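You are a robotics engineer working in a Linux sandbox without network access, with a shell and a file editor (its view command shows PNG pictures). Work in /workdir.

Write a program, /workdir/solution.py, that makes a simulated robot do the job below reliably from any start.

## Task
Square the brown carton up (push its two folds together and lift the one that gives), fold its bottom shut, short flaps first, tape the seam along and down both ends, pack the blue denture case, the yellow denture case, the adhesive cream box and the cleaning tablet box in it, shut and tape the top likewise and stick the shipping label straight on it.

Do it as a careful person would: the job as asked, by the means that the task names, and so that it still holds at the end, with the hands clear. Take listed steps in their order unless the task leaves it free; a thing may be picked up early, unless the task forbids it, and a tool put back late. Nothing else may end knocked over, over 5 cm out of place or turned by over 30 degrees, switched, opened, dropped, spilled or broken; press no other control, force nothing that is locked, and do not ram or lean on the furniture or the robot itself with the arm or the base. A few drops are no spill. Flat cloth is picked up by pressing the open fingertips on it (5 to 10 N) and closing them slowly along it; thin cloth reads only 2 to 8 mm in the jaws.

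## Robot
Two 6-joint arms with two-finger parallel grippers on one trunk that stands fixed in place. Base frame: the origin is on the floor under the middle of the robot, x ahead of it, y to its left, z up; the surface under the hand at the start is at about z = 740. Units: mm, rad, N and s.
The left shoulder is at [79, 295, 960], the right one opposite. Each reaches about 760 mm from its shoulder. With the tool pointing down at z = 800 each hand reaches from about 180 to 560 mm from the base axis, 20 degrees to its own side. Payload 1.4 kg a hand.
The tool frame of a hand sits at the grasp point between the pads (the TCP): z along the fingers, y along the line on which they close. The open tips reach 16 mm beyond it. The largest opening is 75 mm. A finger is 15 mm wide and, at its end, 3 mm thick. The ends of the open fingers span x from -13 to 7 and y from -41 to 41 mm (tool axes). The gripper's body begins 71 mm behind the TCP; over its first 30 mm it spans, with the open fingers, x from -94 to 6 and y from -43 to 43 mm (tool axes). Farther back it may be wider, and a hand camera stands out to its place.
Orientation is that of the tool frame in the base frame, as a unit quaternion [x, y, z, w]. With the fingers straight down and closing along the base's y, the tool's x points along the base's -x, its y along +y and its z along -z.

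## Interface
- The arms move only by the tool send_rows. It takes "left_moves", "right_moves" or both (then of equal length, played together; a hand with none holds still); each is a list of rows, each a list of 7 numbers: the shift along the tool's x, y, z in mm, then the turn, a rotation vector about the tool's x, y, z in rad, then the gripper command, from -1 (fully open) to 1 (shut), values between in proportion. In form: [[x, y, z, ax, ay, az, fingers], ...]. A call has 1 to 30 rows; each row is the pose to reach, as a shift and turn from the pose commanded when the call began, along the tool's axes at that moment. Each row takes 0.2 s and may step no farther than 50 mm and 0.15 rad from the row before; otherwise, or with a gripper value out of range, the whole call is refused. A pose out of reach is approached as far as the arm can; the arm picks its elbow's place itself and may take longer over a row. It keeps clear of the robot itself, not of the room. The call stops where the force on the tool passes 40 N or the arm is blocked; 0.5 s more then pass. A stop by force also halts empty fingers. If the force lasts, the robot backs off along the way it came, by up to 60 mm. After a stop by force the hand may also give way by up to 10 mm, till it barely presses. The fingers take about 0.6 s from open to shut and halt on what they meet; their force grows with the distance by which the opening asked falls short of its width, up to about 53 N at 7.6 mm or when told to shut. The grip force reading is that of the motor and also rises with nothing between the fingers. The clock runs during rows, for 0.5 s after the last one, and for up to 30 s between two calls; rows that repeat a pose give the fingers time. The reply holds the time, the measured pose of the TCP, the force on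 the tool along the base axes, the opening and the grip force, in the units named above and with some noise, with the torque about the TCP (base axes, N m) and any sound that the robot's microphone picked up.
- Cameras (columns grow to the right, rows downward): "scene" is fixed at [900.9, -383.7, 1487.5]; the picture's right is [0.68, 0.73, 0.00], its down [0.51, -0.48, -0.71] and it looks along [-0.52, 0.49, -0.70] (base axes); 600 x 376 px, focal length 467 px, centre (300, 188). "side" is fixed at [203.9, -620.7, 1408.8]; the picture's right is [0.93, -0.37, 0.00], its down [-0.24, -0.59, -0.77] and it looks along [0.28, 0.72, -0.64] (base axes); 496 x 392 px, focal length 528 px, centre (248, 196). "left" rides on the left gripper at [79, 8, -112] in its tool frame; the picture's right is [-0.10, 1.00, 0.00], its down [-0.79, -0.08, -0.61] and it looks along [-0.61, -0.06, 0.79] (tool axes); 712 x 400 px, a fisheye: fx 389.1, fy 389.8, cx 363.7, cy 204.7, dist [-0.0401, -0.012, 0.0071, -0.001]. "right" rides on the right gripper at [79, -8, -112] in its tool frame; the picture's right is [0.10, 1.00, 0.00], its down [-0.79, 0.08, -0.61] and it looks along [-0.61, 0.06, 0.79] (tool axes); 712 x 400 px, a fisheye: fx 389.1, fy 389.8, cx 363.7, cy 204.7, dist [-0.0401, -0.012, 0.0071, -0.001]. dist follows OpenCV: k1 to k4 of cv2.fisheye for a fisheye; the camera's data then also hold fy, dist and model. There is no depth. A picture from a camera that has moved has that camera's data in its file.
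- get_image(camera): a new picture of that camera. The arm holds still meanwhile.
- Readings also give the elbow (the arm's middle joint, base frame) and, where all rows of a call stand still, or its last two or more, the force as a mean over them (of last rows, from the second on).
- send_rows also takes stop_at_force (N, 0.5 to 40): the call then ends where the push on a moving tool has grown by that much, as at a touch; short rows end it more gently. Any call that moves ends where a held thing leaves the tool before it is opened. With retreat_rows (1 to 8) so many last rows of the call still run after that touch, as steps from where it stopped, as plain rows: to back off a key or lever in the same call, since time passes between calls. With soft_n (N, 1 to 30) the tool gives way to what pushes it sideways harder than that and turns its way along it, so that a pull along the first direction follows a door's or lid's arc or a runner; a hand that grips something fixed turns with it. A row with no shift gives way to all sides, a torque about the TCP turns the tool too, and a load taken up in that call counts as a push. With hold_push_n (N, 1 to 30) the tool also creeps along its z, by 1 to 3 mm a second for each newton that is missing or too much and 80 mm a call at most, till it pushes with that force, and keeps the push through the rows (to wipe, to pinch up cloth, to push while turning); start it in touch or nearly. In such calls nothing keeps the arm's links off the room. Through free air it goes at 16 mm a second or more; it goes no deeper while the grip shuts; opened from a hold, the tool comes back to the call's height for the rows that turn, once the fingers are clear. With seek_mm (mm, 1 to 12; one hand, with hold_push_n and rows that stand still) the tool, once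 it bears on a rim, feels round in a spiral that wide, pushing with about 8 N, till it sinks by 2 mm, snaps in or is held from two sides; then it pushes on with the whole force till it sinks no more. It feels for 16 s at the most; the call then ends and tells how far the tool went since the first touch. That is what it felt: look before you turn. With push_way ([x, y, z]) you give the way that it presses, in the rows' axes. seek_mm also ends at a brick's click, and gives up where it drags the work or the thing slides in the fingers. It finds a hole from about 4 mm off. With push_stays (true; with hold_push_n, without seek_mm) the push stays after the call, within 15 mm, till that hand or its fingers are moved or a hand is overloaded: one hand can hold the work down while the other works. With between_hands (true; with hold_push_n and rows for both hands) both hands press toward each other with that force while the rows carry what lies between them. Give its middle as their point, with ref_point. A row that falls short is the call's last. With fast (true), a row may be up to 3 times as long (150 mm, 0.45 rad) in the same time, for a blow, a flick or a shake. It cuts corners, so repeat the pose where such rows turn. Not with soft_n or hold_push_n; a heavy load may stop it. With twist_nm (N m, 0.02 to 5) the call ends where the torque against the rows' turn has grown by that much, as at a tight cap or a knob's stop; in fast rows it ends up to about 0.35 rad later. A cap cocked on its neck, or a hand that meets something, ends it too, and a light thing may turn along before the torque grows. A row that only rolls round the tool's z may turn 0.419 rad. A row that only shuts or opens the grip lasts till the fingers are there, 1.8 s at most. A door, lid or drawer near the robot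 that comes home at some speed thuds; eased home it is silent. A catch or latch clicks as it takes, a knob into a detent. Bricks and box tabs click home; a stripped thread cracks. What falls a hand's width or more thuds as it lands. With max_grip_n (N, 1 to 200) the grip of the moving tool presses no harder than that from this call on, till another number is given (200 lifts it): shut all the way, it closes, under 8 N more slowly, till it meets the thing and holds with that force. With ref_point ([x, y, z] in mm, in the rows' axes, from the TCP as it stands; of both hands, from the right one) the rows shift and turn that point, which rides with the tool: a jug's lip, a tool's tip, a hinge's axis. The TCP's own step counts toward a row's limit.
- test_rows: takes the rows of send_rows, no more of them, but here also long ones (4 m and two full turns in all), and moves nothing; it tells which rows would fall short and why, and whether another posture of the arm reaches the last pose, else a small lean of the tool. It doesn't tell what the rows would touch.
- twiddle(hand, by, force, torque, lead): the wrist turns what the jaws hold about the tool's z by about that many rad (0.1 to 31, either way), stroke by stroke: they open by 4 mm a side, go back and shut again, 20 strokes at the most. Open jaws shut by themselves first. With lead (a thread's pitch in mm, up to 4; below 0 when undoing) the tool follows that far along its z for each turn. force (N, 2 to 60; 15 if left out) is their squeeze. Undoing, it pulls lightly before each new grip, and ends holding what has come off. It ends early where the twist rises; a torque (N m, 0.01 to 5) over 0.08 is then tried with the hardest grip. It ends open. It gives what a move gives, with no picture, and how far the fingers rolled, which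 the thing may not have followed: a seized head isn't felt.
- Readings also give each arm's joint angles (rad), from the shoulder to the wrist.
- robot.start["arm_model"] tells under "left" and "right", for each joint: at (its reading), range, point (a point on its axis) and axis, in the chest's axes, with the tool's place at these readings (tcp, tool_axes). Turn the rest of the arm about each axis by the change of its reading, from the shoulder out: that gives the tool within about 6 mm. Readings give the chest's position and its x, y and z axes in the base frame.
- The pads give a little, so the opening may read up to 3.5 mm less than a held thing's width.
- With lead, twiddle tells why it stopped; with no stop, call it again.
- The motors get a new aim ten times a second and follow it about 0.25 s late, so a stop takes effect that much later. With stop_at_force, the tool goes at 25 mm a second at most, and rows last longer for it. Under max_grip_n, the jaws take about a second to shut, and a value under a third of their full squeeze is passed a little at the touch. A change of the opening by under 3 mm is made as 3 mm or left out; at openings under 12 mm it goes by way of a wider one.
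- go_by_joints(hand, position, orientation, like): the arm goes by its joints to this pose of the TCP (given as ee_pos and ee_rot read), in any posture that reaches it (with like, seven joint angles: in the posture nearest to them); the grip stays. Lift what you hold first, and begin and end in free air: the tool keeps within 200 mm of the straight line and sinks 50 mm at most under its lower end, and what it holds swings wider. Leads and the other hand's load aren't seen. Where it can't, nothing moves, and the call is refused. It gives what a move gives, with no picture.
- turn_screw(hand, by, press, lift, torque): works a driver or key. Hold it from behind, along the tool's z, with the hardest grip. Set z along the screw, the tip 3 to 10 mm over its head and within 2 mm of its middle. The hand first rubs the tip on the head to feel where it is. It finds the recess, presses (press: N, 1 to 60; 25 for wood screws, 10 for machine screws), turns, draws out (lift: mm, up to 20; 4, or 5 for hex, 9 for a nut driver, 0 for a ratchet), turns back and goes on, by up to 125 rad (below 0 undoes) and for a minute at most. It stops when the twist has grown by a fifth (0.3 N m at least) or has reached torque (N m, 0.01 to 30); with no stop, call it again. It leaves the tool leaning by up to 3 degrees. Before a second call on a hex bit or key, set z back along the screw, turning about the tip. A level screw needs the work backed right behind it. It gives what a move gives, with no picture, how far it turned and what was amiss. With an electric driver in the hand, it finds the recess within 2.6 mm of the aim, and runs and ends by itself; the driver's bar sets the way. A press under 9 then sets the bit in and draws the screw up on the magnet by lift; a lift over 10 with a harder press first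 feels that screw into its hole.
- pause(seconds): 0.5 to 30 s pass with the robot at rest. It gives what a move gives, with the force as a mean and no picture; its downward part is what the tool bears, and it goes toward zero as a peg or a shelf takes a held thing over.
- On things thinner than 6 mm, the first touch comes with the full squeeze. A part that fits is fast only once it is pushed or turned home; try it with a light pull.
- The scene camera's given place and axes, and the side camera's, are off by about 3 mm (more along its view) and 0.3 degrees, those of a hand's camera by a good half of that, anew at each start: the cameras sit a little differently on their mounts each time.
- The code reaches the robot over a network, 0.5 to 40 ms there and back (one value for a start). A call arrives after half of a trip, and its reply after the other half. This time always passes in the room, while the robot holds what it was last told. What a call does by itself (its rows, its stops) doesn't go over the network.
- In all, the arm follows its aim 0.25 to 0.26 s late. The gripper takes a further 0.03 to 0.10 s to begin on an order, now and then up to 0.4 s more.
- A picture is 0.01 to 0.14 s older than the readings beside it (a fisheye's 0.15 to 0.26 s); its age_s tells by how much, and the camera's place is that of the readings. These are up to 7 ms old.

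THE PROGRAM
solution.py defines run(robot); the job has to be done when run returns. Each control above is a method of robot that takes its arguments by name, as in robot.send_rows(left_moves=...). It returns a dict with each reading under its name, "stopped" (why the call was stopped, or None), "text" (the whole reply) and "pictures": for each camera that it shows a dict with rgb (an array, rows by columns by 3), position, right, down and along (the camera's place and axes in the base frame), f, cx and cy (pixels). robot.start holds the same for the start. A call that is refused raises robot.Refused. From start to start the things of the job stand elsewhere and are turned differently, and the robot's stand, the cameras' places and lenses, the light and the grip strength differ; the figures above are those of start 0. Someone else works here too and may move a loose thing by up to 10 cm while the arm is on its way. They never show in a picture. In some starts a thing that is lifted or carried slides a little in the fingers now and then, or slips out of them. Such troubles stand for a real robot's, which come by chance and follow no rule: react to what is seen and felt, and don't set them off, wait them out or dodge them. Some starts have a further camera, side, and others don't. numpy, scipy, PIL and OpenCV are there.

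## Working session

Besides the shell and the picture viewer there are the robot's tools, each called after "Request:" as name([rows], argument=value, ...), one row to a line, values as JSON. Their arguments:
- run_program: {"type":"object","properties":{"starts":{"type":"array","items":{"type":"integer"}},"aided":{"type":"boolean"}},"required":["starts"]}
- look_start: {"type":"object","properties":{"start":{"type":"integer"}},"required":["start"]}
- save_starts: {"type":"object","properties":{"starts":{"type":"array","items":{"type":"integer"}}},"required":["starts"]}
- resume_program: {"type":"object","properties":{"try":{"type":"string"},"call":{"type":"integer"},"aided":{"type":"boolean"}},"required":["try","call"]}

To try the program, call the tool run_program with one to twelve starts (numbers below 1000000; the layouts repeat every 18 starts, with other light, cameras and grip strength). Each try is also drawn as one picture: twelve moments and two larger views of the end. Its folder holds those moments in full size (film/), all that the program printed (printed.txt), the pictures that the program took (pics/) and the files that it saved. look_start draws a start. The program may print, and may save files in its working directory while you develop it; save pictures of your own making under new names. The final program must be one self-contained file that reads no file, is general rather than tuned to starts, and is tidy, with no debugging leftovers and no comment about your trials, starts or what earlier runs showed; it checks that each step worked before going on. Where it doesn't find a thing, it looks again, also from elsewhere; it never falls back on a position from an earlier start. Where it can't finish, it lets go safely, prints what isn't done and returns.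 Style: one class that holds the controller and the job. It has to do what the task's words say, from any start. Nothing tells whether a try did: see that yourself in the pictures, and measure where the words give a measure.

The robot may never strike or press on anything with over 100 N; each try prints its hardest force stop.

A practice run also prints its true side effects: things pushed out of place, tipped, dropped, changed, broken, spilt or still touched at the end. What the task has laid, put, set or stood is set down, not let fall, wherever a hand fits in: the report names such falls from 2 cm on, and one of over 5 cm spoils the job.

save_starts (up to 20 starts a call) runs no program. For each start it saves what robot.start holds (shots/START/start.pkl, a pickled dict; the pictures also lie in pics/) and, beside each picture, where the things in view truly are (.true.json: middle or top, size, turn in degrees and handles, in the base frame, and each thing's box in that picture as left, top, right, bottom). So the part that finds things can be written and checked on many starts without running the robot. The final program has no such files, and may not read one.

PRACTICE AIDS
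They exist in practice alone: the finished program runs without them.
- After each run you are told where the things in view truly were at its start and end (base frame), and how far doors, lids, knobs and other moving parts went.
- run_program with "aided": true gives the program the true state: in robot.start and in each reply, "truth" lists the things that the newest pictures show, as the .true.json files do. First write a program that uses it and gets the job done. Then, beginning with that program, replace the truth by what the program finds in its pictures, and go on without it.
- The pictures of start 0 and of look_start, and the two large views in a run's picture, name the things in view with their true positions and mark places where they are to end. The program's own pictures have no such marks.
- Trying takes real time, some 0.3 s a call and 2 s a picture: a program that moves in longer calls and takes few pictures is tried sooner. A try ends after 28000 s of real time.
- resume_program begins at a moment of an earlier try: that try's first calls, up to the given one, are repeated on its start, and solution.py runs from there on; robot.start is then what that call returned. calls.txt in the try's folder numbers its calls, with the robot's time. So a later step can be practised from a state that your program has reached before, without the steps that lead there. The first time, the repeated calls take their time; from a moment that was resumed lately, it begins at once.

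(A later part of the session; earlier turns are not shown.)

```bash
cd /workdir && cat f/55_turn.py f/60_gun.py f/70_pack.py f/80_label.py f/85_job.py; cat f/dev0.py f/dev1.py; cat r.sh x1.py dry.sh
```

```text
    # Turning over

    def plan_tumbling(self):
        """The carton's way through a quarter turn forward, and that of the fingertips on its long walls."""
        (place, axes), room, share = self.at["carton"], self.room("carton"), np.linspace(0, 1, 7)
        bulk, first, spot = (vec(0, 0, -33.5), EYE, vec(98, 73, 84.5)), wrap(heading(axes[:, 1]) - 90, 180), vec(-38, 0, -5 * axes[2, 2])

        def carrying(x, y, yaw):
            across = turn(EZ, first + share * (yaw - first))
            turned = across @ turn(EY, 90 * share) @ turn(EZ, -first) @ axes
            high = TABLE + abs(turned[..., 2, :]) @ bulk[2] - turned[..., 2, :] @ bulk[0] + 8 * (share % 1 > 0)
            return vec(place[0] + share * (x - place[0]), place[1] + share * (y - place[1]), high), turned, across

        def pinching(hand, path, cone, aim, off=0):
            point = within((path[0], path[2] @ turn(EY, 90 * share)), (spot + SIDE[hand] * (73.5 + off) * EY, EYE))[0]
            return tool_at(point, path[2] @ turn(EY, aim + 75 * share) @ turn(EX, SIDE[hand] * (90 - cone)))

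        def score(x, y, yaw, *ways):
            path = carrying(x, y, yaw)
            arms = [self.spheres(hand, joined(row(pinching(hand, path, *way, 25), [0]), pinching(hand, path, *way))) for hand, way in zip(HANDS, (ways[:2], ways[2:]))]
            rim, foot = (outline(row(within(path[:2], bulk)[:2], k), bulk[2]) for k in ([2, 4, 6], [6]))
            if len(x) == 1: say("   ", *(self.gaps(arm, room).min() for arm in arms), sphere_gap(*arms).min(), clearance(rim, room)[0], self.on_bench(foot)[0])  #DEV
            return least(self.gaps(arms[0], room, arms[1:]), self.gaps(arms[1], room), 30).min(-1) + least(clearance(rim, room), self.on_bench(foot) + 20, 15) \
                - ((ways[0] + ways[2]) / 10 + np.hypot(x - 380, y - 50) / 12 + abs(yaw - first) / 5)[:, 0]

        way, best = search(score, (310, 500), (-80, 240), (-20, 45), *[(43, 60), (85, 200)] * 2, crowd=64, rounds=14)
        say("pinch", first, way, best); best < 15 and score(*way[:, None, None])  #DEV
        path = carrying(*way[:3])
        return path, lambda off: {hand: pinching(hand, path, *lean, off) for hand, lean in zip(HANDS, (way[3:5], way[5:]))}

    def tumble(self):
        """Pinches the carton behind its middle, so that its own weight helps to turn it."""
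        path, pinching = self.plan_tumbling()

        def hands(k, off=0):
            return {hand: row(way, k) for hand, way in pinching(off).items()}

        self.travel_both(hands(0, 28), 0)
        self.follow(15, **hands(0, 12))
        self.settle(*HANDS, rounds=1)
        self.move(4, **hands(0))
        for k in range(7):
            for hand in HANDS:
                self.press(hand, -9 * SIDE[hand] * path[2][k, :, 1])
            self.follow(20, **hands(k))
            self.show("gap %d" % size(self.point("left") - self.point("right")), "lr", (path[0][k], path[2][k]))  #DEV
            if size(self.point("left") - self.point("right")) < 130:
                break
        self.relax(*HANDS)
        self.move(**hands([k] * 3))
        self.move(6, **hands(k, 28))
        self.maybe = [(self.at["carton"], self.shear)]
        self.put_carton(row(path[:2], -1))

    def turn_over(self):
        self.insist(self.tumble, lambda: self.at["carton"][1][2, 2] < -0.9, "the carton doesn't turn over", 6)
        self.lower, self.shear = np.full(4, 90.0), -self.shear
        self.put_carton(within(self.at["carton"], (np.zeros(3), turn(EY, 180))), np.zeros(4))

    # The tape gun

    def hold_gun(self, hold):
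        """Notes how the gun sits in the left hand."""
        self.gun_hold, self.things["gun"] = hold, []
        self.carried["left"] = np.c_[within(hold, (GUN_SPHERES[:, :3], EYE))[0], GUN_SPHERES[:, 3]]
        self.weight["left"] = GUN_WEIGHT * EZ, within(hold, (vec(18, 0, 0), EYE))[0]

    def holding_gun(self, gun):
        return within(gun, inverse(self.gun_hold))

    def unload(self, hand):
        self.weight[hand], self.carried[hand] = (np.zeros(3), TIP), np.zeros((0, 4))

    def check_gun(self):
        """Sees how far the gun has slid in the jaws; tells whether it is still there."""
        def hold(x, z, pivot):
            return within((vec(x, 0, z), turn(EY, pivot)), self.gun_hold)

        self.unload("left")
        if self.now["left_opening"] < 12:
            return False
        views, hand = self.look("left"), self.pose("left")
        slid, quality = self.fit("gun", lambda *slid: shape("gun", within(hand, hold(*slid))), (0, 0, 0), (12, 6, 12), views, [])
        self.hold_gun(hold(*slid * (quality > GLIMPSED and size(slid) > 6)))
        say("  held", self.calls, slid, "q%d" % (100 * quality), within(hand, self.gun_hold)[0] - TRUTH.get("red tape gun", {"centre": 0})["centre"])  #DEV
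        return True

    def take_gun(self, facing):
        for _ in range(3):
            _, path = self.approach("gun", lambda: ("left", 55, withdrawn(within(self.at["gun"], gun_grip(facing)), vec(70, 30, 0))))
            self.follow(15, left=row(path, [0, 1]))
            self.move(5, left=row(path, 2))
            self.show("at gun", "l", self.at["gun"])  #DEV
            self.jaws("left", 0)
            self.hold_gun(shifted(inverse(gun_grip(facing)), (self.pose("left")[0] - self.goal["left"][0]) * EZ))
            self.follow(14, left=shifted(row(path, 2), 42 * EZ))
            if self.check_gun():
                return
            self.move(left=row(path, 0))
            self.seek("gun")
        raise RuntimeError("the tape gun can't be taken")

    def lay_gun(self, gun):
        grip = self.holding_gun(gun)
        self.follow(12, left=shifted(grip, times(vec(42, 4), EZ)))
        self.unload("left")
        self.relax("left")
        self.move(5, left=grip)
        self.jaws("left", 55)
        self.move(left=withdrawn(grip, 70))
        self.put("gun", gun)

    def shift_gun(self, gun):
        """Carries the gun there, low over the table; tells where it lay."""
        self.stage("shift gun")  #DEV
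        self.take_gun(-1)
        first = self.at["gun"]
        self.move(12, left=shifted(self.holding_gun(between(first, gun, np.linspace(0.2, 1, 5))), 42 * EZ))
        self.lay_gun(gun)
        return first

    def ready_gun(self):
        """Lays the gun where the left hand can take it the other way round, as it must for taping."""
        room = self.room("gun")

        def score(*where):
            gun = within(self.bench, level(*where, SHAPES["gun"][1]))
            grips, laid = joined(*(withdrawn(within(gun, gun_grip(facing)), vec(0, 70)) for facing in (1, -1))), spheres_at(gun, GUN_SPHERES)
            return least(self.gaps(self.spheres("left", grips, 55), room, table=TABLE - 20).min(-1), clearance(laid, room),
                         self.on_bench(spheres_at(gun, GUN_SPHERES[3:])), 15) + ((laid[0] - self.bench[0]) @ self.bench[1][:, 1]).min((-1, -2)) / 10

        where, best = search(score, (-110, 80), (150, 340), (-90, -10))
        say("gun rest", where, best)  #DEV
        self.gun_home = self.shift_gun(within(self.bench, level(*where, SHAPES["gun"][1])))

    def return_gun(self):
        self.shift_gun(self.gun_home)

    def taping_place(self):
        """A place for the carton, at which the left hand can draw the gun over it and the right hand can hold it."""
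        room, high = self.room("carton"), self.at["carton"][0][2]

        def score(x, y, yaw):
            place = level(x, y, yaw, high)
            gun, rim = gun_on(place, *np.vstack(list(SEAM.values())).T[:3]), outline(body(place)[:2], body(self.at["carton"])[2])
            holder = self.spheres("right", across_seam(place, vec(15, 15, -15), vec(-30, 92, 14), vec(60, 50, 0), vec(58, 38, 38)), 14)
            if len(x) == 1: say("   ", self.gaps(self.spheres("left", within(gun, gun_grip(1))), room).min(), self.gaps(holder, room).min(), clearance(spheres_at(gun, GUN_SPHERES), room)[0], self.on_bench(rim)[0], clearance(rim, room)[0])  #DEV
            return least(self.gaps(self.spheres("left", within(gun, gun_grip(1))), room).min(-1), self.gaps(holder, room).min(-1), 40,
                         clearance(spheres_at(gun, GUN_SPHERES), room) + 8, self.on_bench(rim) + 15, clearance(rim, room)) - np.hypot(x - 390, y - 40)[:, 0] / 20

        where, best = search(score, (300, 500), (-120, 260), (0, 45), crowd=48, rounds=10)
        say("station", where, best); best < 15 and score(*where[:, None, None])  #DEV
        return level(*where, high)

    def tape(self):
        """Draws the gun up the near end, along the seam and down the far end, and tips it there to cut. Tells whether the tape ran all the way."""
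        def roll(part):
            carton, self.heard = self.at["carton"], ""
            for along, up, slope, *push in SEAM[part]:
                self.press("left", carton[1] @ vec(push[0], 0, push[1]), within(self.gun_hold, (ROLLER, EYE))[0])
                self.follow(12 if any(push) else 25, left=self.holding_gun(gun_on(carton, along, up, slope)))
                self.show("tape", "l", carton)  #DEV
            return self.heard

        self.travel("left", self.holding_gun(gun_on(self.at["carton"], *SEAM["near end"][0][:3])))
        self.settle("left", rounds=1)
        self.check_gun()
        self.spot_carton(self.look("right", *self.offset))
        sounds = [roll("near end"), roll("near top")]
        self.lift_off(15)
        sounds.append(roll("top"))
        self.move(right=across_seam(self.at["carton"], -15, vec(100, 14), vec(50, 25)))
        self.follow(12, right=across_seam(self.at["carton"], -15, 14, 3))
        self.press("right", -11 * EZ, HEEL)
        self.settle("right", rounds=1)
        self.spot_carton(self.look("right", *self.offset))
        sounds.append(roll("far end"))
        cut = "snap" in roll("cut")
        self.relax("left")
        self.move(left=self.holding_gun(gun_on(self.at["carton"], vec(114, 150, 150), vec(12, 12, 90), 58)))
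        self.lift_off(-15)
        say("TAPED", *(s.replace("heard: ", "").replace("rip", "r") for s in sounds), cut)  #DEV
        return cut and all("rip" in sound and "snap" not in sound for sound in sounds)

    def close_end(self):
        self.shut_end()
        self.stage("take gun")  #DEV
        self.take_gun(1)
        self.stage("tape")  #DEV
        self.tape()
        self.travel("left", shifted(self.holding_gun(self.at["gun"]), 60 * EZ))
        self.check_gun()
        self.lay_gun(self.at["gun"])
        self.seek("carton")
        if self.upper.min() < 70:
            raise RuntimeError("the tape doesn't hold")
        self.put_carton(self.at["carton"], np.full(4, 90))

    # Packing

    def packing_place(self):
        """A place for the open carton between the arms, and away from the goods."""
        others = self.room("carton")[len(TRUNK):]

        def score(x, y, yaw):
            rim = outline(level(x, y, yaw, TABLE + 84), vec(97, 80, 84))
            return least(clearance(rim, TRUNK), self.on_bench(rim) + 25, 20) + least(clearance(rim, others), 70) / 2 \
                - (np.hypot(x - 340, y - 50) / 6 + abs(yaw - 39) / 2)[:, 0]

        return level(*search(score, (300, 480), (-60, 260), (20, 60))[0], self.at["carton"][0][2])

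    def plan_carry(self, name, laying, bounds, boxes, slant):
        """The best way to pick a box up, with the jaws slanting by that much at most, and to bring it down the path that laying gives."""
        box, room, plans = self.things[name][0], self.room(name), []
        half, wide = box[2], min(75, 2 * box[2][1] + 24)
        for hand, facing, flip in itertools.product(HANDS, (0, 180), (0, 180)):
            def paths(along, lean, tilt, twist, *way):
                grip = tool_at(vec(along, 0, half[2] - 12 - abs(tilt) * half[1] / 90), turn(EY, lean) @ frame(-EZ, EY))
                taking = within((box[0], box[1] @ turn(EZ, facing + twist) @ turn(EX, tilt)), grip)
                laid = laying(flip, tilt, *way)
                return joined(withdrawn(taking, 60), taking, shifted(taking, 60 * EZ)), within(laid, grip), laid

            def score(along, lean, tilt, twist, *way):
                taking, setting, laid = paths(along, lean, tilt, twist, *way)
                corners = laid[0][..., None, :] + CORNERS * half @ back(laid[1]), np.zeros(8)
                return least(self.gaps(self.spheres(hand, taking, wide), room, table=TABLE - 8).min(-1) - 2, 12,
                             3 * self.gaps(self.spheres(hand, setting, 2 * half[1] + 8), boxes, table=TABLE - 8).min(-1) - 3,
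                             *(box_gap(corners, other).min((-1, -2)) + 4 for other in boxes)) \
                    - (abs(along) / 8 + abs(lean) / 30 + abs(tilt) / 4 + abs(twist) / 6)[:, 0]

            if size((box[0] - vec(60, 300 * SIDE[hand], 0))[:2]) < 720:
                way, best = search(score, (-15, 15), (-55, 55), (-slant, slant), (-12, 12), *bounds, crowd=64, rounds=10)
                plans.append((hand, wide, *paths(*way), best))
        return max(plans, key=lambda plan: plan[-1])

    def plan_packing(self, name):
        carton, (*slot, yaw, play), half, out = self.at["carton"], SLOTS[name], GOODS[name] / 2, np.linspace(0, 1, 6)

        def laying(flip, slant, tilt, pitch, slide, *entry):
            axes = turn(EZ, yaw + flip) @ spin(vec(tilt * (1 - out / 2), pitch, 0))
            low = np.maximum(apply(np.abs(axes), half)[..., 2] + 2, half[2] + (16 if slot[2] < -40 else 8))
            places = times(1 - out, vec(*slot) + times(slide, turn(EZ, yaw)[:, 0])) + times(out, vec(*entry, 135))
            return within(carton, (places + times(low, EZ), axes))

        return self.plan_carry(name, laying, [(-27, 27), (-10, 10), (-play, play), (-50, 50), (-30, 30)], self.room(name, "carton") + walls(carton), 6)

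    def plan_fetching(self, name):
        """A way to set a box down beside the carton, where it is easier to take."""
        carton, half = self.at["carton"], GOODS[name] / 2

        def laying(flip, slant, x, y, yaw):
            yaw = yaw + heading(vec(x - 60, y - 300 * np.sign(y - carton[0][1]), 0))
            return resting(vec(x, y, TABLE + vec(2, 60)), turn(EZ, yaw + flip) @ turn(EX, slant / 2), half)

        x, y = carton[0][:2]
        return self.plan_carry(name, laying, [(x - 60, x + 120), (y - 260, y + 260), (-30, 30)], [grown(box, 15) for box in self.room(name)], 20)

    def plan_box(self, name, needed):
        """The way into the carton if it scores as needed, else perhaps one to a better place; and which of them it is."""
        *plan, score = self.plan_packing(name)
        say("plan", name, plan[0], score)  #DEV
        if score < needed:
            *other, easier = self.plan_fetching(name)
            say("fetch", other[0], easier)  #DEV
            if easier > score + 3:
                return *other, False
        return *plan, True

    def carry(self, name, needed):
        """Takes a box to the carton, or to a better place; tells whether it is packed."""
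        hand, taking, setting, laid, packing = self.approach(name, lambda: self.plan_box(name, needed))
        half, carton = GOODS[name] / 2, self.at["carton"]
        self.follow(20, **{hand: withdrawn(row(taking, 1), vec(55, 22))})
        self.move(5, **{hand: row(taking, 1)})
        self.settle(hand, rounds=1)
        self.show("at " + name, hand[0], self.at[name])  #DEV
        width = self.jaws(hand, 0, max_grip_n=12)
        say("width", width, self.now[hand + "_grip_force"])  #DEV
        if not 2 * half[2] - 6 < width < 2 * half[1] + 9:
            self.jaws(hand, 75, max_grip_n=200)
            self.move(**{hand: row(taking, 0)})
            return False
        self.things[name] = []
        self.carried[hand] = np.c_[within(within(inverse(row(setting, 0)), row(laid, 0)), (CORNERS * (half - 8), EYE))[0], np.full(8, 12)]
        self.move(**{hand: row(taking, 2)})
        if self.now[hand + "_opening"] > 15:
            self.travel(hand, row(setting, -1))
        held = self.now[hand + "_opening"] > 15
        if held:
            self.settle(hand, rounds=1)
            if packing:
                setting = shifted(setting, self.seen_shift(self.look(hand)))
            self.follow(30, **{hand: row(setting, slice(-1, -4, -1))})
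            self.move(9, **{hand: row(setting, 0)})
            self.show("down", hand[0], carton)  #DEV
            self.peek(hand); say("     item", (EVER[name]["centre"] - row(laid, 0)[0]) @ carton[1], EVER[name]["tilt"])  #DEV
            self.at[name] = level(*placing(row(laid, 0)))
        self.jaws(hand, 2 * half[1] + 8, max_grip_n=200)
        if held:
            self.move(12, **{hand: setting})
        self.unload(hand)
        return held and packing

    def seen_shift(self, views):
        """How far from its noted place these views show the carton."""
        def model(x, y):
            return panels(shifted(self.at["carton"], vec(x, y, 0)), self.shear, self.upper, self.lower)

        shift, quality = self.fit("carton", model, (0, 0), (8, 8), views)
        say("  shift", shift, "q%d" % (100 * quality)); self.judge("carton", quality)  #DEV
        return vec(*shift, 0) * (quality > SEEN) * 0

    def pack(self):
        self.bring_carton(self.packing_place())
        self.open_wide()
        for name in GOODS:
            for needed in -2, -6, -12, -20, -20:
                self.stage(name)  #DEV
                if self.carry(name, needed):
                    break
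                self.seek(name)
            else:
                raise RuntimeError(f"the {name} can't be taken")
            self.seek("carton")
            say("  inside", *(((EVER[n]["centre"] - self.at["carton"][0]) @ self.at["carton"][1]).round() for n in GOODS), [round(EVER[n]["tilt"]) for n in GOODS])  #DEV

    # The label

    def plan_labelling(self, spot):
        """The right hand's ways to take the label by its free end and to lay it on the spot."""
        label, room = self.at["label"], self.room("label", "carton")

        def taking(pitch, yaw, side):
            return joined(label_grip(label, pitch, yaw, side, vec(45, 0)), label_grip(shifted(label, times(vec(25, 110), EZ)), pitch + 15, yaw, side, vec(-5, -30)))

        def laying(pitch, yaw, side):
            return label_grip(shifted(spot, times(vec(120, 70, 25, 8, 8), EZ)), pitch, yaw, side, vec(-70, -45, -8, 0, 50))

        def score(low, steep, *way):
            arm = self.spheres("right", taking(low, *way), 24)
            return least(self.gaps(arm, self.room("label")).min(-1), self.gaps(self.spheres("right", laying(steep, *way)), room).min(-1), 20) \
                - (low / 5 + abs(steep - 35) / 5 + abs(way[0]) / 6)[:, 0]

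        (low, steep, *way), best = search(score, (0, 45), (30, 50), (-50, 50), (-1, 1))
        say("label", vec(low, steep, *way), best)  #DEV
        return "right", 24, taking(low, *way), laying(steep, *way)

    def stick_label(self):
        """The right hand peels the label off and lays it on the carton; the left rubs it down."""
        self.stage("label")  #DEV
        room, spot = self.room("carton"), within(self.at["carton"], (vec(0, 0, 50), EYE))
        _, path, laying = self.approach("label", lambda: self.plan_labelling(spot))
        self.move(right=row(path, 0))
        self.settle("right")
        self.follow(12, right=row(path, 1))
        self.jaws("right", 0)
        self.lab("gripped", self.at["label"])  #DEV
        self.move(6, right=row(path, 2))
        self.lab("peeling", self.at["label"])  #DEV
        self.move(6, right=row(path, 3))
        self.lab("peeled", self.at["label"])  #DEV
        self.make_way("left", self.spheres("right", laying))
        self.travel("right", row(laying, 0))
        self.settle("right")
        self.lab("over", spot)  #DEV
        for k in 1, 2, 3:
            self.follow(15, right=row(laying, k))
            self.lab("laying", spot)  #DEV
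        still = [self.standing("right")]

        def rubbing(x, y, roll, along=vec(45, 0), up=0):
            return within(spot, tool_at(vec(along, 0, up), leaning(x, y, roll)))

        def score(*lean):
            return least(self.gaps(self.spheres("left", rubbing(*lean), 40), room, still).min(-1), 25) - abs(lean[0] / 3)[:, 0]

        lean, best = max((search(score, (-25, 25), (0, 0), (roll - 1, roll + 1), rounds=2) for roll in (0, 180)), key=lambda found: found[1])
        say("rub", lean, best)  #DEV
        self.travel("left", rubbing(*lean, 45, 30), 40)
        for along in 45, 20, -5, -30, -50:
            if along == -5:
                self.jaws("right", 10)
                self.move(5, right=row(laying, 4))
                self.lab("let go", spot)  #DEV
                self.move(right=withdrawn(self.goal["right"], 60))
                self.watch("right", spot[0], self.spheres("left", rubbing(*lean, vec(20, -50)), 40))
            self.move(left=rubbing(*lean, along, 15))
            self.settle("left", rounds=1)
            self.move(5, left=rubbing(*lean, along, -1))
            self.press("left", -6 * EZ)
            self.settle("left", rounds=1)
            self.show("dab", "l", spot)  #DEV
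            self.relax("left")
            self.move(left=rubbing(*lean, along, 15))
        self.seek("carton")
        self.lab("done", spot)  #DEV

    # The job

    def steps(self):
        return {"finding the things": self.get_bearings, "squaring the carton": self.square_up, "laying the tape gun ready": self.ready_gun,
                "standing the carton on end": self.stand_up, "setting it in place": lambda: self.bring_carton(self.taping_place()),
                "shutting and taping its bottom": self.close_end, "turning it over": self.turn_over, "packing": self.pack,
                "shutting and taping its top": self.close_end, "sticking the label on": self.stick_label, "putting the tape gun back": self.return_gun}


import pickle
np.set_printoptions(precision=1, suppress=True, linewidth=200)
DBG = open("dbg.txt", "w")
EVER = {}
TRUTH, LOG, STATES = {}, [], open("states.pkl", "wb")


def say(*a):
    print(*[round(float(k), 1) if isinstance(k, (float, np.floating)) else k for k in a], file=DBG, flush=True)


def true_frame(T):
    """Full pose from the truth: z toward the bottom flaps, and the shear."""
    shear = next((T[n]["now"] - 90 for n in ("left wall", "right wall") if n in T), 0)
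    names = [n for w, s in (("left wall", "left"), ("brown carton", "front"), ("right wall", "right"), ("back wall", "back")) for n in (w, s + " bottom flap", s + " top flap")]
    ang = lambda k: [T[n]["now"] if n in T else 0 for n in names[k::3]]
    boxes = panels((np.zeros(3), EYE), shear, ang(1), ang(2))
    A, B = (np.array(v, float) for v in zip(*[(box[0], T[n]["centre"]) for n, box in zip(names, boxes) if n in T]))
    R = Rotation.align_vectors(B - B.mean(0), A - A.mean(0))[0].as_matrix()
    return (B.mean(0) - R @ A.mean(0), R), shear, vec(*ang(1)), vec(*ang(2)), size((A - A.mean(0)) @ R.T - B + B.mean(0)).max()


def carton_error(T, pose, shear, upper):
    true, s, up, low, bad = true_frame(T)
    if true[1][:, 2] @ pose[1][:, 2] < 0:
        true, s, up = (true[0], true[1] @ turn(EX, 180)), -s, low[[0, 3, 2, 1]]
    if true[1][:, 0] @ pose[1][:, 0] < 0:
        true, up = (true[0], true[1] @ turn(EZ, 180)), up[[2, 3, 0, 1]]
    return [true[0].round(), round(heading(true[1][:, 0])), "err", (pose[0] - true[0]).round(), spun(pose[1] @ true[1].T).round(), "shear", s, "%+d" % round(shear - s), "flaps", up.round(), (upper - up).round()] + ["STALE"] * int(bad > 6)

    def noted(self, name, arguments):
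        self.calls = getattr(self, "calls", 0) + 1
        pickle.dump((self.calls, pickle.dumps({"was": {k: v for k, v in self.now.items() if k not in ("pictures", "text")}, **{k: v for k, v in vars(self).items() if k not in ("robot", "now", "views", "was") and not callable(v)}})), STATES)
        STATES.flush()
        for t in self.now.get("truth") or []:
            TRUTH[t["name"].replace("brown carton ", "")] = EVER[t["name"].replace("brown carton ", "")] = t
        extra = [l for l in self.now["text"].split("\n") if l and not l.startswith(("time", "left_", "right_", "chest", "left joints", "right joints", "stops so far", "hardest press"))]
        if extra == ["heard: rip"]:
            print("rip%d" % self.calls, end=" ", file=DBG, flush=True)
        elif extra and name != "get_image":
            say("TEXT", self.calls, *extra)

    def show(self, tag="", hands="", ref=None):
        T = {t["name"].replace("brown carton ", ""): t for t in self.now.get("truth") or []}
        out = [self.calls, tag] + ["".join(w[0] for w in n.split()).replace("f", "F", n.startswith("front")) + "=%d" % t["now"] for n, t in sorted(T.items())
                                   if "now" in t and "door" not in n and "back wall" != n != "right wall" and abs(t["now"]) > 1.5]
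        if "inside" in T:
            out += [T["inside"]["top"], "%d" % T["inside"]["yaw"]]
        elif ref is not None:
            out += [((vec(*T[n]["centre"]) - ref[0]) @ ref[1]).round() for n in ("back wall", "brown carton") if n in T][:1]
        if "brown carton" in T:
            out += ["t%d" % T["brown carton"]["tilt"]]
        for h in HANDS:
            if h[0] in hands:
                p, R = self.pose(h)
                spot = self.push[h][1]
                G = EYE if ref is None else ref[1]
                out += ["|" + h[0], ((self.point(h, spot) - (0 if ref is None else ref[0])) @ G).round() + 0, "e", ((self.point(h, spot) - within(self.goal[h], (spot, EYE))[0]) @ G).round() + 0,
                        round(size(spun(R @ self.goal[h][1].T))), "F", (self.felt(h, spot) @ G).round() + 0]
        say(*out)

    def peek(self, *cameras):
        for camera in cameras or ("side", "scene"):
            if camera in self.robot.start["pictures"] or camera != "side" or True:
                try:
                    self.call("get_image", camera=camera)
                except self.robot.Refused:
                    pass

    def stage(self, text):
        say("STAGE", getattr(self, "calls", 0), "%ds" % self.now["time"], text)

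    def restore(self):
        vars(self).update(pickle.loads(SAVED))

    def lab(self, tag, ref):
        self.peek("side", "right")
        t = TRUTH.get("shipping label")
        if t: say("   label", (vec(*t["centre"]) - ref[0]) @ ref[1], wrap(t["yaw"] - heading(ref[1][:, 0]), 90), {k: v for k, v in t.items() if k in ("tilt", "foot_top_z", "size")})
        self.show(tag, "r", ref)

    def keep(self, view):
        if type(self.robot).__name__ == "Fake": return
        with open("views.pkl", "ab") as f:
            pickle.dump({**{k: v for k, v in view.items() if k not in ("planes", "rgb", "clear")}, "png": cv2.imencode(".png", view["rgb"])[1], "clear": cv2.imencode(".png", view["clear"])[1],
                         "call": getattr(self, "calls", 0), "truth": self.now.get("truth")}, f)

    def judge(self, name, quality):
        T, out = TRUTH, []
        try:
            if name == "flat":
                f = T["front bottom flap"]; v = unit(vec(*f["axis"]) * (1, 1, 0)); u = np.cross(v, EZ); c = vec(*f["pivot"]) + 48 * u - 70 * v
                out = [placing(self.at["carton"]) - vec(*c[:2], heading(u))]
            elif name == "carton":
                out = carton_error(T, self.at["carton"], self.shear, self.upper)
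            else:
                t = T[{"label": "shipping label", "gun": "red tape gun"}.get(name, name)]
                e = placing(self.at[name]) - vec(*t["centre"][:2], t["yaw"]); e[2] = wrap(e[2], 90); out = [e]
        except (KeyError, ValueError) as e:
            pass
        say("  seen", self.calls if hasattr(self, "calls") else 0, name[:6], "q%d" % (100 * quality), *out)
#!/bin/bash
# r.sh first last [run call] : dev build of the job's steps first..last-1
cd /workdir; ./m.sh x1.py $3 $4; echo "FIRST, LAST = $1, $2" >> solution.py


def run(robot):
    if "SAVED" in globals():
        b = Packer.__new__(Packer); b.restore(); b.robot, b.now = robot, {**b.was, **robot.start}
    else:
        b = Packer(robot)
    try:
        for step in list(b.steps().values())[FIRST:LAST]:
            step()
        b.stage("END")
    except RuntimeError as trouble:
        b.stage("FAILED " + str(trouble)); print(trouble)
#!/bin/bash
# dry.sh first last layouts... : plans offline in a copy, output in dry/N.txt
cd /workdir; rm -rf /tmp/dry; mkdir -p /tmp/dry; cp solution.py lib.py fake.py t_dry.py bench.pkl /tmp/dry; ln -s /workdir/shots /tmp/dry/shots; cd /tmp/dry
a=$1; b=$2; shift; shift
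echo $@ | tr ' ' '\n' | OMP_NUM_THREADS=1 OPENBLAS_NUM_THREADS=1 xargs -P ${P:-2} -I{} sh -c "nice python3 -c 'from t_dry import *; dry({}, $a, $b)' > /workdir/dry/{}.txt 2>&1"
```

```bash
cd /workdir && cat t_dry.py fake.py m.sh; for n in $(seq 0 17); do echo "== $n"; grep -v "seen\|STAGE\|^[0-9]\|inside\|item\|width\|shift\|held" dry/$n.txt | awk '{printf "%s:%s ", $1, $NF} END {print ""}' | cut -c1-900; done
```

```text
"""Plans the whole job on true layouts, with an ideal robot and perfect sight."""
from lib import *
import time
def dry(s, first=1, last=11):
    b = layout(s); r = b.robot
    b.spot = lambda *a: True; b.look = lambda *a: [None] * 2; b.seen_shift = lambda v: np.zeros(3)
    def spot_carton(v): return True
    b.spot_carton = spot_carton; b.fit = lambda name, model, guess, *a: (vec(*guess), 1); b.show = b.lab = b.peek = lambda *a: None
    def square(h):
        flat = flat_under(*b.at['carton'][0][:2], heading(-b.at['carton'][1][:, 2])); _, place, slide, _ = b.plan_squaring(flat); b.shear = 0
        b.put_carton(lying(within(place, (-slide * EY, EYE)), 90))
    b.square = square
    for n in GOODS: S.EVER[n] = dict(centre=np.zeros(3), tilt=0)
    b.point = lambda hand, spot=TIP: within(b.goal[hand], (spot, EYE))[0]; b.behind = lambda h: 0; b.correct = lambda h: None; b.press = lambda *a: None
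    try:
        for step in list(b.steps().values())[first:last]: step()
    except RuntimeError as e: print('FAIL', e)
    return b
if __name__ == '__main__':
    for s in map(int, sys.argv[1:]):
        t = time.time(); print('start', s); b = dry(s); print(round(time.time() - t), 's real', round(b.robot.t), 's sim')
"""An ideal robot for offline use."""
import sys, json, time, pickle, numpy as np
from scipy.spatial.transform import Rotation as Rot
class Fake:
    Refused = KeyError
    def __init__(s, start=5):
        s.start = pickle.load(open('shots/%d/start.pkl' % start, 'rb'))
        s.P = {h: (np.array(s.start[h + '_ee_pos']), Rot.from_quat(s.start[h + '_ee_rot']).as_matrix()) for h in ('left', 'right')}; s.truth = []; s.t = 0
    def reply(s):
        import solution as S
        r = dict(stopped=None, text="", pictures=s.start['pictures'], truth=s.truth, time=s.t)
        for h, (p, R) in s.P.items():
            r.update({h + "_ee_pos": list(p), h + "_ee_rot": list(Rot.from_matrix(R).as_quat()), h + "_opening": 31.0, h + "_grip_force": 0, h + "_contact_force": [0, 0, 0],
                      h + "_joint angles": np.insert(np.radians(S.solve(h, (p, R))[0]), 2, 0)})
        return r
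    def send_rows(s, left_moves=None, right_moves=None, **k):
        s.t += 0.5 + 0.2 * len(left_moves or right_moves)
        for h, m in (("left", left_moves), ("right", right_moves)):
            if m:
                a = np.vstack([np.zeros(7), m]); assert len(m) <= 30 and np.linalg.norm(np.diff(a[:, :3], axis=0), axis=1).max() < 50
                assert (Rot.from_rotvec(a[1:, 3:6]) * Rot.from_rotvec(a[:-1, 3:6]).inv()).magnitude().max() < .15
                p, R = s.P[h]; s.P[h] = p + R @ m[-1][:3], R @ Rot.from_rotvec(m[-1][3:6]).as_matrix()
        return s.reply()
    def go_by_joints(s, hand, position, orientation, **k):
        s.P[hand] = np.array(position), Rot.from_quat(orientation).as_matrix(); return s.reply()
    def pause(s, seconds): s.t += seconds; return s.reply()
    def get_image(s, **k): return s.reply()
#!/bin/bash
# dev build: m.sh exp.py [run call]   (with run and call, b.restore() takes up the controller's state of that moment)
cd /workdir; cat f/0*.py f/dev0.py f/1*.py f/2*.py f/dev1.py f/[3-8]*.py "$1" > solution.py 2>/dev/null
[ -n "$2" ] && python3 - "$2" "$3" >> solution.py <<'PY'
import pickle, sys, glob
f = open(glob.glob('runs/%s*/states.pkl' % sys.argv[1])[0], 'rb')
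while True:
    n, state = pickle.load(f)
    if n == int(sys.argv[2]):
        print("\nSAVED =", repr(state)); break
PY
python3 -m py_compile solution.py
== 0
squaring:14.4 gun:28.3 hoist:-4.3 hoist:3.5 hoist:13.2 station:18.2 set:20.2 pair:19.6 pair:18.9 pair:19.6 pair:18.9 pair:5.8 pair:11.0 pair:7.8 pair:13.0 station:18.2 long:14.9 second:13.3 TAPED:False travel:15.] pinch:23.4 pinch:23.1 set:24.5 pair:20.0 pair:18.7 pair:20.0 pair:18.7 plan:-5.1 fetch:8.7 Traceback:last): File:<module> from:11) ~~~^^^^^^^^^^:~~~^^^^^^^^^^ File:dry for:step() ~~~~^^:~~~~^^ File:pack if:needed): ~~~~~~~~~~^^^^^^^^^^^^^^:~~~~~~~~~~^^^^^^^^^^^^^^ File:carry hand,:needed)) ~~~~~~~~~~~~~^^^^^^^^^^^^^^^^^^^^^^^^^^^^^^^^^^^^^^^^^^^:~~~~~~~~~~~~~^^^^^^^^^^^^^^^^^^^^^^^^^^^^^^^^^^^^^^^^^^^ File:approach before,:plan() ~~~~^^:~~~~^^ File:<lambda> hand,:needed)) ~~~~~~~~~~~~~^^^^^^^^^^^^^^:~~~~~~~~~~~~~^^^^^^^^^^^^^^ File:plan_box *plan,:self.plan_packing(name) ~~~~~~~~~~~~~~~~~^^^^^^:~~~~~~~~~~~~~~~~~^^^^^^ File:plan_packing return:6) ~~~~~~~~~~~~~~~^^^^^^^^^^^^^^^^^
== 1
squaring:15.8 gun:28.8 hoist:13.3 hoist:-13.3 station:21.0 set:20.2 pair:19.6 pair:18.9 pair:19.6 pair:18.9 pair:6.5 pair:11.8 pair:9.0 pair:13.1 station:21.0 long:14.9 second:13.3 TAPED:False pinch:23.5 pinch:25.2 set:24.8 pair:20.0 pair:19.2 pair:20.0 pair:19.2 plan:-22.9 fetch:5.6 Traceback:last): File:<module> from:11) ~~~^^^^^^^^^^:~~~^^^^^^^^^^ File:dry for:step() ~~~~^^:~~~~^^ File:pack if:needed): ~~~~~~~~~~^^^^^^^^^^^^^^:~~~~~~~~~~^^^^^^^^^^^^^^ File:carry hand,:needed)) ~~~~~~~~~~~~~^^^^^^^^^^^^^^^^^^^^^^^^^^^^^^^^^^^^^^^^^^^:~~~~~~~~~~~~~^^^^^^^^^^^^^^^^^^^^^^^^^^^^^^^^^^^^^^^^^^^ File:approach before,:plan() ~~~~^^:~~~~^^ File:<lambda> hand,:needed)) ~~~~~~~~~~~~~^^^^^^^^^^^^^^:~~~~~~~~~~~~~^^^^^^^^^^^^^^ File:plan_box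 *plan,:self.plan_packing(name) ~~~~~~~~~~~~~~~~~^^^^^^:~~~~~~~~~~~~~~~~~^^^^^^ File:plan_packing return:6) ~~~~~~~~~~~~~~~^^^^^^^^^^^^^^^^^^^^^^^^^^^^^^^^^^^^^
== 2
squaring:16.3 gun:28.4 hoist:-12.5 hoist:-7.5 hoist:-5.8 station:27.9 set:21.1 pair:19.7 pair:18.9 pair:19.7 pair:18.9 pair:12.2 pair:8.3 pair:12.6 pair:11.8 station:27.9 long:14.9 second:13.6 travel:31.] TAPED:False travel:15.] pinch:33.9 pinch:26.1 set:25.0 pair:19.9 pair:9.2 pair:19.6 pair:19.1 plan:6.9 plan:-10.5 fetch:-10.7 plan:10.4 plan:11.7 pair:14.2 pair:7.8 pair:14.4 pair:11.9 station:38.9 long:13.5 second:13.2 TAPED:False label:7.8 rub:19.4 
== 3
squaring:10.2 gun:29.3 hoist:0.1 hoist:-2.3 station:21.8 set:20.4 watch:11.0 pair:19.7 pair:18.9 pair:19.8 pair:18.9 pair:12.8 pair:12.9 pair:13.0 pair:11.7 station:21.8 long:14.9 second:13.0 travel:25.] TAPED:False pinch:33.4 pinch:28.0 set:25.0 pair:20.0 pair:19.2 pair:20.0 pair:19.2 plan:10.2 plan:9.7 plan:-44.1 fetch:-10.1 travel:-45.] Traceback:last): File:<module> from:11) ~~~^^^^^^^^^^:~~~^^^^^^^^^^ File:dry for:step() ~~~~^^:~~~~^^ File:pack if:needed): ~~~~~~~~~~^^^^^^^^^^^^^^:~~~~~~~~~~^^^^^^^^^^^^^^ File:carry hand,:needed)) ~~~~~~~~~~~~~^^^^^^^^^^^^^^^^^^^^^^^^^^^^^^^^^^^^^^^^^^^:~~~~~~~~~~~~~^^^^^^^^^^^^^^^^^^^^^^^^^^^^^^^^^^^^^^^^^^^ File:approach before,:plan() ~~~~^^:~~~~^^ File:<lambda> hand,:needed)) ~~~~~~~~~~~~~^^^^^^^^^^^^^^:~~~~~~~~~~~~~^^^^^^^^^^^^^^ File:plan_box *plan,:self.plan_packing(name) ~~~~~~~~~~~~~~~~~^^^^^^:~~~~~~~~~~~~~~~~~^^^^^^ File:plan_packing retur
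== 4
squaring:6.5 gun:26.4 hoist:-2.4 hoist:3.6 hoist:14.3 station:5.4 7.6:31.5 set:20.3 pair:19.6 pair:18.8 pair:19.5 pair:18.8 pair:3.4 pair:9.1 pair:6.4 pair:12.0 station:5.4 7.6:31.5 long:14.9 second:12.8 TAPED:False travel:15.] pinch:23.9 pinch:22.4 set:23.7 pair:20.0 pair:19.2 pair:20.0 pair:19.2 plan:-29.0 fetch:2.6 Traceback:last): File:<module> from:11) ~~~^^^^^^^^^^:~~~^^^^^^^^^^ File:dry for:step() ~~~~^^:~~~~^^ File:pack if:needed): ~~~~~~~~~~^^^^^^^^^^^^^^:~~~~~~~~~~^^^^^^^^^^^^^^ File:carry hand,:needed)) ~~~~~~~~~~~~~^^^^^^^^^^^^^^^^^^^^^^^^^^^^^^^^^^^^^^^^^^^:~~~~~~~~~~~~~^^^^^^^^^^^^^^^^^^^^^^^^^^^^^^^^^^^^^^^^^^^ File:approach before,:plan() ~~~~^^:~~~~^^ File:<lambda> hand,:needed)) ~~~~~~~~~~~~~^^^^^^^^^^^^^^:~~~~~~~~~~~~~^^^^^^^^^^^^^^ File:plan_box *plan,:self.plan_packing(name) ~~~~~~~~~~~~~~~~~^^^^^^:~~~~~~~~~~~~~~~~~^^^^^^ File:plan_packing return:6) ~~~~~~~~~~~~~~~^^
== 5
squaring:12.0 gun:27.7 hoist:9.4 hoist:8.5 station:30.8 set:21.6 pair:19.6 pair:18.8 pair:19.6 pair:18.8 pair:12.1 pair:13.3 pair:11.3 pair:13.0 station:30.8 long:14.7 second:13.2 travel:31.] TAPED:False pinch:34.6 pinch:29.6 set:24.9 pair:20.0 pair:19.2 pair:20.0 pair:19.2 plan:9.7 plan:-9.7 fetch:-11.3 plan:4.6 plan:11.7 pair:14.4 pair:11.9 pair:14.1 pair:12.0 station:38.8 long:0.4 second:12.6 TAPED:False label:14.2 rub:17.9 
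== 6
squaring:16.1 gun:32.5 hoist:-12.3 hoist:-10.7 hoist:-6.5 station:21.4 set:20.5 watch:5.4 travel:24.] pair:19.7 pair:18.9 pair:19.7 pair:18.9 pair:12.4 pair:11.9 pair:11.3 pair:12.7 station:21.4 long:14.9 second:12.4 travel:26.] TAPED:False pinch:33.7 pinch:33.7 set:25.0 pair:17.3 pair:19.3 pair:17.3 pair:19.3 plan:9.9 plan:10.4 plan:10.0 plan:11.8 pair:14.0 pair:0.5 pair:13.5 pair:13.5 station:30.3 long:11.3 second:13.6 travel:24.] TAPED:False label:14.2 rub:22.5 
== 7
squaring:13.5 gun:24.7 hoist:16.9 hoist:-2.1 hoist:-5.0 travel:22.] station:9.5 11.8:14.9 set:20.4 pair:19.6 pair:18.8 pair:19.5 pair:18.8 pair:3.6 pair:4.7 pair:6.9 pair:13.1 station:9.5 11.8:14.9 long:14.9 second:13.1 travel:31.] TAPED:False travel:13.] pinch:24.5 pinch:17.4 set:23.9 pair:20.0 pair:16.7 pair:19.8 pair:19.7 plan:-24.3 fetch:7.2 Traceback:last): File:<module> from:11) ~~~^^^^^^^^^^:~~~^^^^^^^^^^ File:dry for:step() ~~~~^^:~~~~^^ File:pack if:needed): ~~~~~~~~~~^^^^^^^^^^^^^^:~~~~~~~~~~^^^^^^^^^^^^^^ File:carry hand,:needed)) ~~~~~~~~~~~~~^^^^^^^^^^^^^^^^^^^^^^^^^^^^^^^^^^^^^^^^^^^:~~~~~~~~~~~~~^^^^^^^^^^^^^^^^^^^^^^^^^^^^^^^^^^^^^^^^^^^ File:approach before,:plan() ~~~~^^:~~~~^^ File:<lambda> hand,:needed)) ~~~~~~~~~~~~~^^^^^^^^^^^^^^:~~~~~~~~~~~~~^^^^^^^^^^^^^^ File:plan_box *plan,:self.plan_packing(name) ~~~~~~~~~~~~~~~~~^^^^^^:~~~~~~~~~~~~~~~~~^^^^^^ File:plan_packing
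== 8
squaring:18.6 gun:31.5 hoist:-8.5 hoist:2.1 hoist:4.2 station:29.4 set:20.6 watch:7.8 pair:19.6 pair:18.8 pair:19.6 pair:18.8 pair:11.3 pair:13.0 pair:11.5 pair:11.9 station:29.4 long:14.9 second:13.5 TAPED:False pinch:33.8 pinch:34.0 set:24.9 pair:20.0 pair:19.2 pair:20.0 pair:19.2 plan:5.6 plan:8.2 plan:-3.9 fetch:9.7 Traceback:last): File:<module> from:11) ~~~^^^^^^^^^^:~~~^^^^^^^^^^ File:dry for:step() ~~~~^^:~~~~^^ File:pack if:needed): ~~~~~~~~~~^^^^^^^^^^^^^^:~~~~~~~~~~^^^^^^^^^^^^^^ File:carry hand,:needed)) ~~~~~~~~~~~~~^^^^^^^^^^^^^^^^^^^^^^^^^^^^^^^^^^^^^^^^^^^:~~~~~~~~~~~~~^^^^^^^^^^^^^^^^^^^^^^^^^^^^^^^^^^^^^^^^^^^ File:approach before,:plan() ~~~~^^:~~~~^^ File:<lambda> hand,:needed)) ~~~~~~~~~~~~~^^^^^^^^^^^^^^:~~~~~~~~~~~~~^^^^^^^^^^^^^^ File:plan_box *plan,:self.plan_packing(name) ~~~~~~~~~~~~~~~~~^^^^^^:~~~~~~~~~~~~~~~~~^^^^^^ File:plan_packing return:6) ~~~~~~~~~~~~~~~
== 9
squaring:10.5 gun:26.5 hoist:-6.2 hoist:5.1 hoist:11.0 station:11.7 13.9:35.6 set:19.5 watch:9.5 pair:19.7 pair:18.9 pair:19.7 pair:18.9 pair:5.4 pair:12.4 pair:7.6 pair:12.3 station:11.7 13.9:35.6 long:14.9 second:13.5 travel:31.] TAPED:False travel:16.] pinch:-6.3 -5.7:-4.4 pinch:22.6 set:23.7 pair:20.0 pair:19.1 pair:20.0 pair:19.1 plan:-3.6 fetch:8.5 Traceback:last): File:<module> from:11) ~~~^^^^^^^^^^:~~~^^^^^^^^^^ File:dry for:step() ~~~~^^:~~~~^^ File:pack if:needed): ~~~~~~~~~~^^^^^^^^^^^^^^:~~~~~~~~~~^^^^^^^^^^^^^^ File:carry hand,:needed)) ~~~~~~~~~~~~~^^^^^^^^^^^^^^^^^^^^^^^^^^^^^^^^^^^^^^^^^^^:~~~~~~~~~~~~~^^^^^^^^^^^^^^^^^^^^^^^^^^^^^^^^^^^^^^^^^^^ File:approach before,:plan() ~~~~^^:~~~~^^ File:<lambda> hand,:needed)) ~~~~~~~~~~~~~^^^^^^^^^^^^^^:~~~~~~~~~~~~~^^^^^^^^^^^^^^ File:plan_box *plan,:self.plan_packing(name) ~~~~~~~~~~~~~~~~~^^^^^^:~~~~~~~~~~~~~~~~~^^^^^^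 File:pla
== 10
squaring:19.7 gun:26.3 hoist:9.5 hoist:8.9 station:24.7 set:20.9 pair:19.6 pair:18.8 pair:19.6 pair:18.8 pair:10.0 pair:11.9 pair:8.3 pair:12.1 station:24.7 long:14.9 second:13.5 TAPED:False pinch:30.6 pinch:19.7 set:24.9 pair:20.0 pair:19.1 pair:20.0 pair:19.2 plan:9.1 plan:-16.1 fetch:7.1 Traceback:last): File:<module> from:11) ~~~^^^^^^^^^^^:~~~^^^^^^^^^^^ File:dry for:step() ~~~~^^:~~~~^^ File:pack if:needed): ~~~~~~~~~~^^^^^^^^^^^^^^:~~~~~~~~~~^^^^^^^^^^^^^^ File:carry hand,:needed)) ~~~~~~~~~~~~~^^^^^^^^^^^^^^^^^^^^^^^^^^^^^^^^^^^^^^^^^^^:~~~~~~~~~~~~~^^^^^^^^^^^^^^^^^^^^^^^^^^^^^^^^^^^^^^^^^^^ File:approach before,:plan() ~~~~^^:~~~~^^ File:<lambda> hand,:needed)) ~~~~~~~~~~~~~^^^^^^^^^^^^^^:~~~~~~~~~~~~~^^^^^^^^^^^^^^ File:plan_box *plan,:self.plan_packing(name) ~~~~~~~~~~~~~~~~~^^^^^^:~~~~~~~~~~~~~~~~~^^^^^^ File:plan_packing return:6) ~~~~~~~~~~~~~~~^^^^^^^^^^^^^^^^^^^^^^^^^^^^
== 11
squaring:11.9 gun:28.5 hoist:-6.3 hoist:4.3 hoist:5.2 station:19.4 set:19.8 pair:19.6 pair:18.9 pair:19.6 pair:18.9 pair:6.4 pair:11.7 pair:9.2 pair:13.2 station:19.4 long:14.9 second:13.3 TAPED:False pinch:24.1 pinch:30.8 set:24.9 pair:20.0 pair:19.3 pair:20.0 pair:19.3 plan:-6.5 fetch:7.1 Traceback:last): File:<module> from:11) ~~~^^^^^^^^^^^:~~~^^^^^^^^^^^ File:dry for:step() ~~~~^^:~~~~^^ File:pack if:needed): ~~~~~~~~~~^^^^^^^^^^^^^^:~~~~~~~~~~^^^^^^^^^^^^^^ File:carry hand,:needed)) ~~~~~~~~~~~~~^^^^^^^^^^^^^^^^^^^^^^^^^^^^^^^^^^^^^^^^^^^:~~~~~~~~~~~~~^^^^^^^^^^^^^^^^^^^^^^^^^^^^^^^^^^^^^^^^^^^ File:approach before,:plan() ~~~~^^:~~~~^^ File:<lambda> hand,:needed)) ~~~~~~~~~~~~~^^^^^^^^^^^^^^:~~~~~~~~~~~~~^^^^^^^^^^^^^^ File:plan_box *plan,:self.plan_packing(name) ~~~~~~~~~~~~~~~~~^^^^^^:~~~~~~~~~~~~~~~~~^^^^^^ File:plan_packing return:6) ~~~~~~~~~~~~~~~^^^^^^^^^^^^^^^^^^^^^^^^^^^^
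== 12
squaring:-19.7 gun:29.9 station:-12.4 22.1:0.0 set:12.6 watch:4.1 pair:19.8 pair:19.1 pair:19.7 pair:19.1 pair:-5.2 pair:8.8 pair:-5.4 pair:8.6 station:-12.4 22.1:0.0 long:14.9 second:13.1 TAPED:False pinch:-15.5 5.6:-19.8 pinch:-19.0 6.5:-20.6 set:25.0 pair:19.9 pair:19.0 pair:19.9 pair:19.0 plan:9.1 plan:11.1 plan:11.1 plan:9.7 pair:13.7 pair:8.0 pair:13.5 pair:9.4 station:-5.3 6.4:0.4 long:6.4 second:12.9 TAPED:False label:0.1 rub:23.2 
== 13
squaring:19.8 gun:29.1 hoist:8.4 hoist:8.6 station:17.0 set:19.8 pair:19.6 pair:18.9 pair:19.6 pair:18.9 pair:8.9 pair:11.7 pair:8.3 pair:13.5 station:17.0 long:14.9 second:12.9 TAPED:False pinch:25.0 pinch:22.7 set:24.2 pair:20.0 pair:19.2 pair:20.0 pair:19.2 plan:6.6 plan:3.3 plan:-26.0 fetch:-17.8 Traceback:last): File:<module> from:11) ~~~^^^^^^^^^^^:~~~^^^^^^^^^^^ File:dry for:step() ~~~~^^:~~~~^^ File:pack if:needed): ~~~~~~~~~~^^^^^^^^^^^^^^:~~~~~~~~~~^^^^^^^^^^^^^^ File:carry hand,:needed)) ~~~~~~~~~~~~~^^^^^^^^^^^^^^^^^^^^^^^^^^^^^^^^^^^^^^^^^^^:~~~~~~~~~~~~~^^^^^^^^^^^^^^^^^^^^^^^^^^^^^^^^^^^^^^^^^^^ File:approach before,:plan() ~~~~^^:~~~~^^ File:<lambda> hand,:needed)) ~~~~~~~~~~~~~^^^^^^^^^^^^^^:~~~~~~~~~~~~~^^^^^^^^^^^^^^ File:plan_box *plan,:self.plan_packing(name) ~~~~~~~~~~~~~~~~~^^^^^^:~~~~~~~~~~~~~~~~~^^^^^^ File:plan_packing return:6) ~~~~~~~~~~~~~~~^^^^^^^^^^^^^^^^^^
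== 14
squaring:15.1 gun:23.6 hoist:7.0 hoist:6.4 station:27.4 set:21.0 pair:19.6 pair:18.8 pair:19.6 pair:18.8 pair:10.0 pair:11.9 pair:9.5 pair:12.8 station:27.4 long:14.9 second:13.4 TAPED:False pinch:32.3 pinch:28.7 set:24.9 pair:20.0 pair:19.2 pair:20.0 pair:19.2 plan:-3.2 fetch:1.7 travel:-17.] Traceback:last): File:<module> from:11) ~~~^^^^^^^^^^^:~~~^^^^^^^^^^^ File:dry for:step() ~~~~^^:~~~~^^ File:pack if:needed): ~~~~~~~~~~^^^^^^^^^^^^^^:~~~~~~~~~~^^^^^^^^^^^^^^ File:carry hand,:needed)) ~~~~~~~~~~~~~^^^^^^^^^^^^^^^^^^^^^^^^^^^^^^^^^^^^^^^^^^^:~~~~~~~~~~~~~^^^^^^^^^^^^^^^^^^^^^^^^^^^^^^^^^^^^^^^^^^^ File:approach before,:plan() ~~~~^^:~~~~^^ File:<lambda> hand,:needed)) ~~~~~~~~~~~~~^^^^^^^^^^^^^^:~~~~~~~~~~~~~^^^^^^^^^^^^^^ File:plan_box *plan,:self.plan_packing(name) ~~~~~~~~~~~~~~~~~^^^^^^:~~~~~~~~~~~~~~~~~^^^^^^ File:plan_packing return:6) ~~~~~~~~~~~~~~~^^^^^^^^^^^^^^^^^^^^^^^^^
== 15
squaring:-4.6 gun:27.4 hoist:-14.4 hoist:-15.4 station:32.1 set:21.9 pair:19.6 pair:18.8 pair:19.6 pair:18.8 pair:12.9 pair:12.8 pair:12.1 pair:11.7 station:32.1 long:14.3 second:12.8 travel:31.] TAPED:False pinch:32.4 pinch:26.1 set:24.9 pair:20.0 pair:19.0 pair:20.0 pair:19.0 plan:4.4 plan:2.8 plan:10.9 plan:11.6 pair:14.2 pair:5.4 pair:13.9 pair:7.2 station:34.4 long:6.3 second:13.0 travel:29.] TAPED:False label:10.3 rub:23.1 
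== 16
squaring:7.7 gun:28.6 hoist:-4.3 hoist:3.5 hoist:10.9 station:33.7 set:22.1 pair:19.5 pair:18.6 pair:19.5 pair:18.6 pair:10.1 pair:11.7 pair:9.3 pair:13.3 station:33.7 long:13.8 second:13.3 TAPED:False pinch:34.4 pinch:17.3 set:24.9 pair:20.0 pair:19.0 pair:20.0 pair:19.0 plan:5.3 plan:8.7 plan:5.4 plan:11.8 pair:13.8 pair:6.9 pair:13.7 pair:8.5 station:38.9 long:13.5 second:12.9 TAPED:False label:14.1 rub:17.6 
== 17
squaring:10.0 gun:24.9 hoist:-3.7 hoist:4.1 hoist:11.4 station:20.6 set:21.8 pair:19.5 pair:18.5 pair:19.4 pair:18.5 pair:-7.4 pair:6.5 pair:6.5 pair:11.9 station:20.6 long:14.6 second:13.6 TAPED:False travel:15.] pinch:29.2 pinch:-7.1 4.7:-19.7 set:24.0 pair:19.9 pair:19.1 pair:19.9 pair:19.1 plan:-25.9 fetch:2.8 Traceback:last): File:<module> from:11) ~~~^^^^^^^^^^^:~~~^^^^^^^^^^^ File:dry for:step() ~~~~^^:~~~~^^ File:pack if:needed): ~~~~~~~~~~^^^^^^^^^^^^^^:~~~~~~~~~~^^^^^^^^^^^^^^ File:carry hand,:needed)) ~~~~~~~~~~~~~^^^^^^^^^^^^^^^^^^^^^^^^^^^^^^^^^^^^^^^^^^^:~~~~~~~~~~~~~^^^^^^^^^^^^^^^^^^^^^^^^^^^^^^^^^^^^^^^^^^^ File:approach before,:plan() ~~~~^^:~~~~^^ File:<lambda> hand,:needed)) ~~~~~~~~~~~~~^^^^^^^^^^^^^^:~~~~~~~~~~~~~^^^^^^^^^^^^^^ File:plan_box *plan,:self.plan_packing(name) ~~~~~~~~~~~~~~~~~^^^^^^:~~~~~~~~~~~~~~~~~^^^^^^ File:plan_packing return:6) ~~~~~~~~~~~~~~~^^^^
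```

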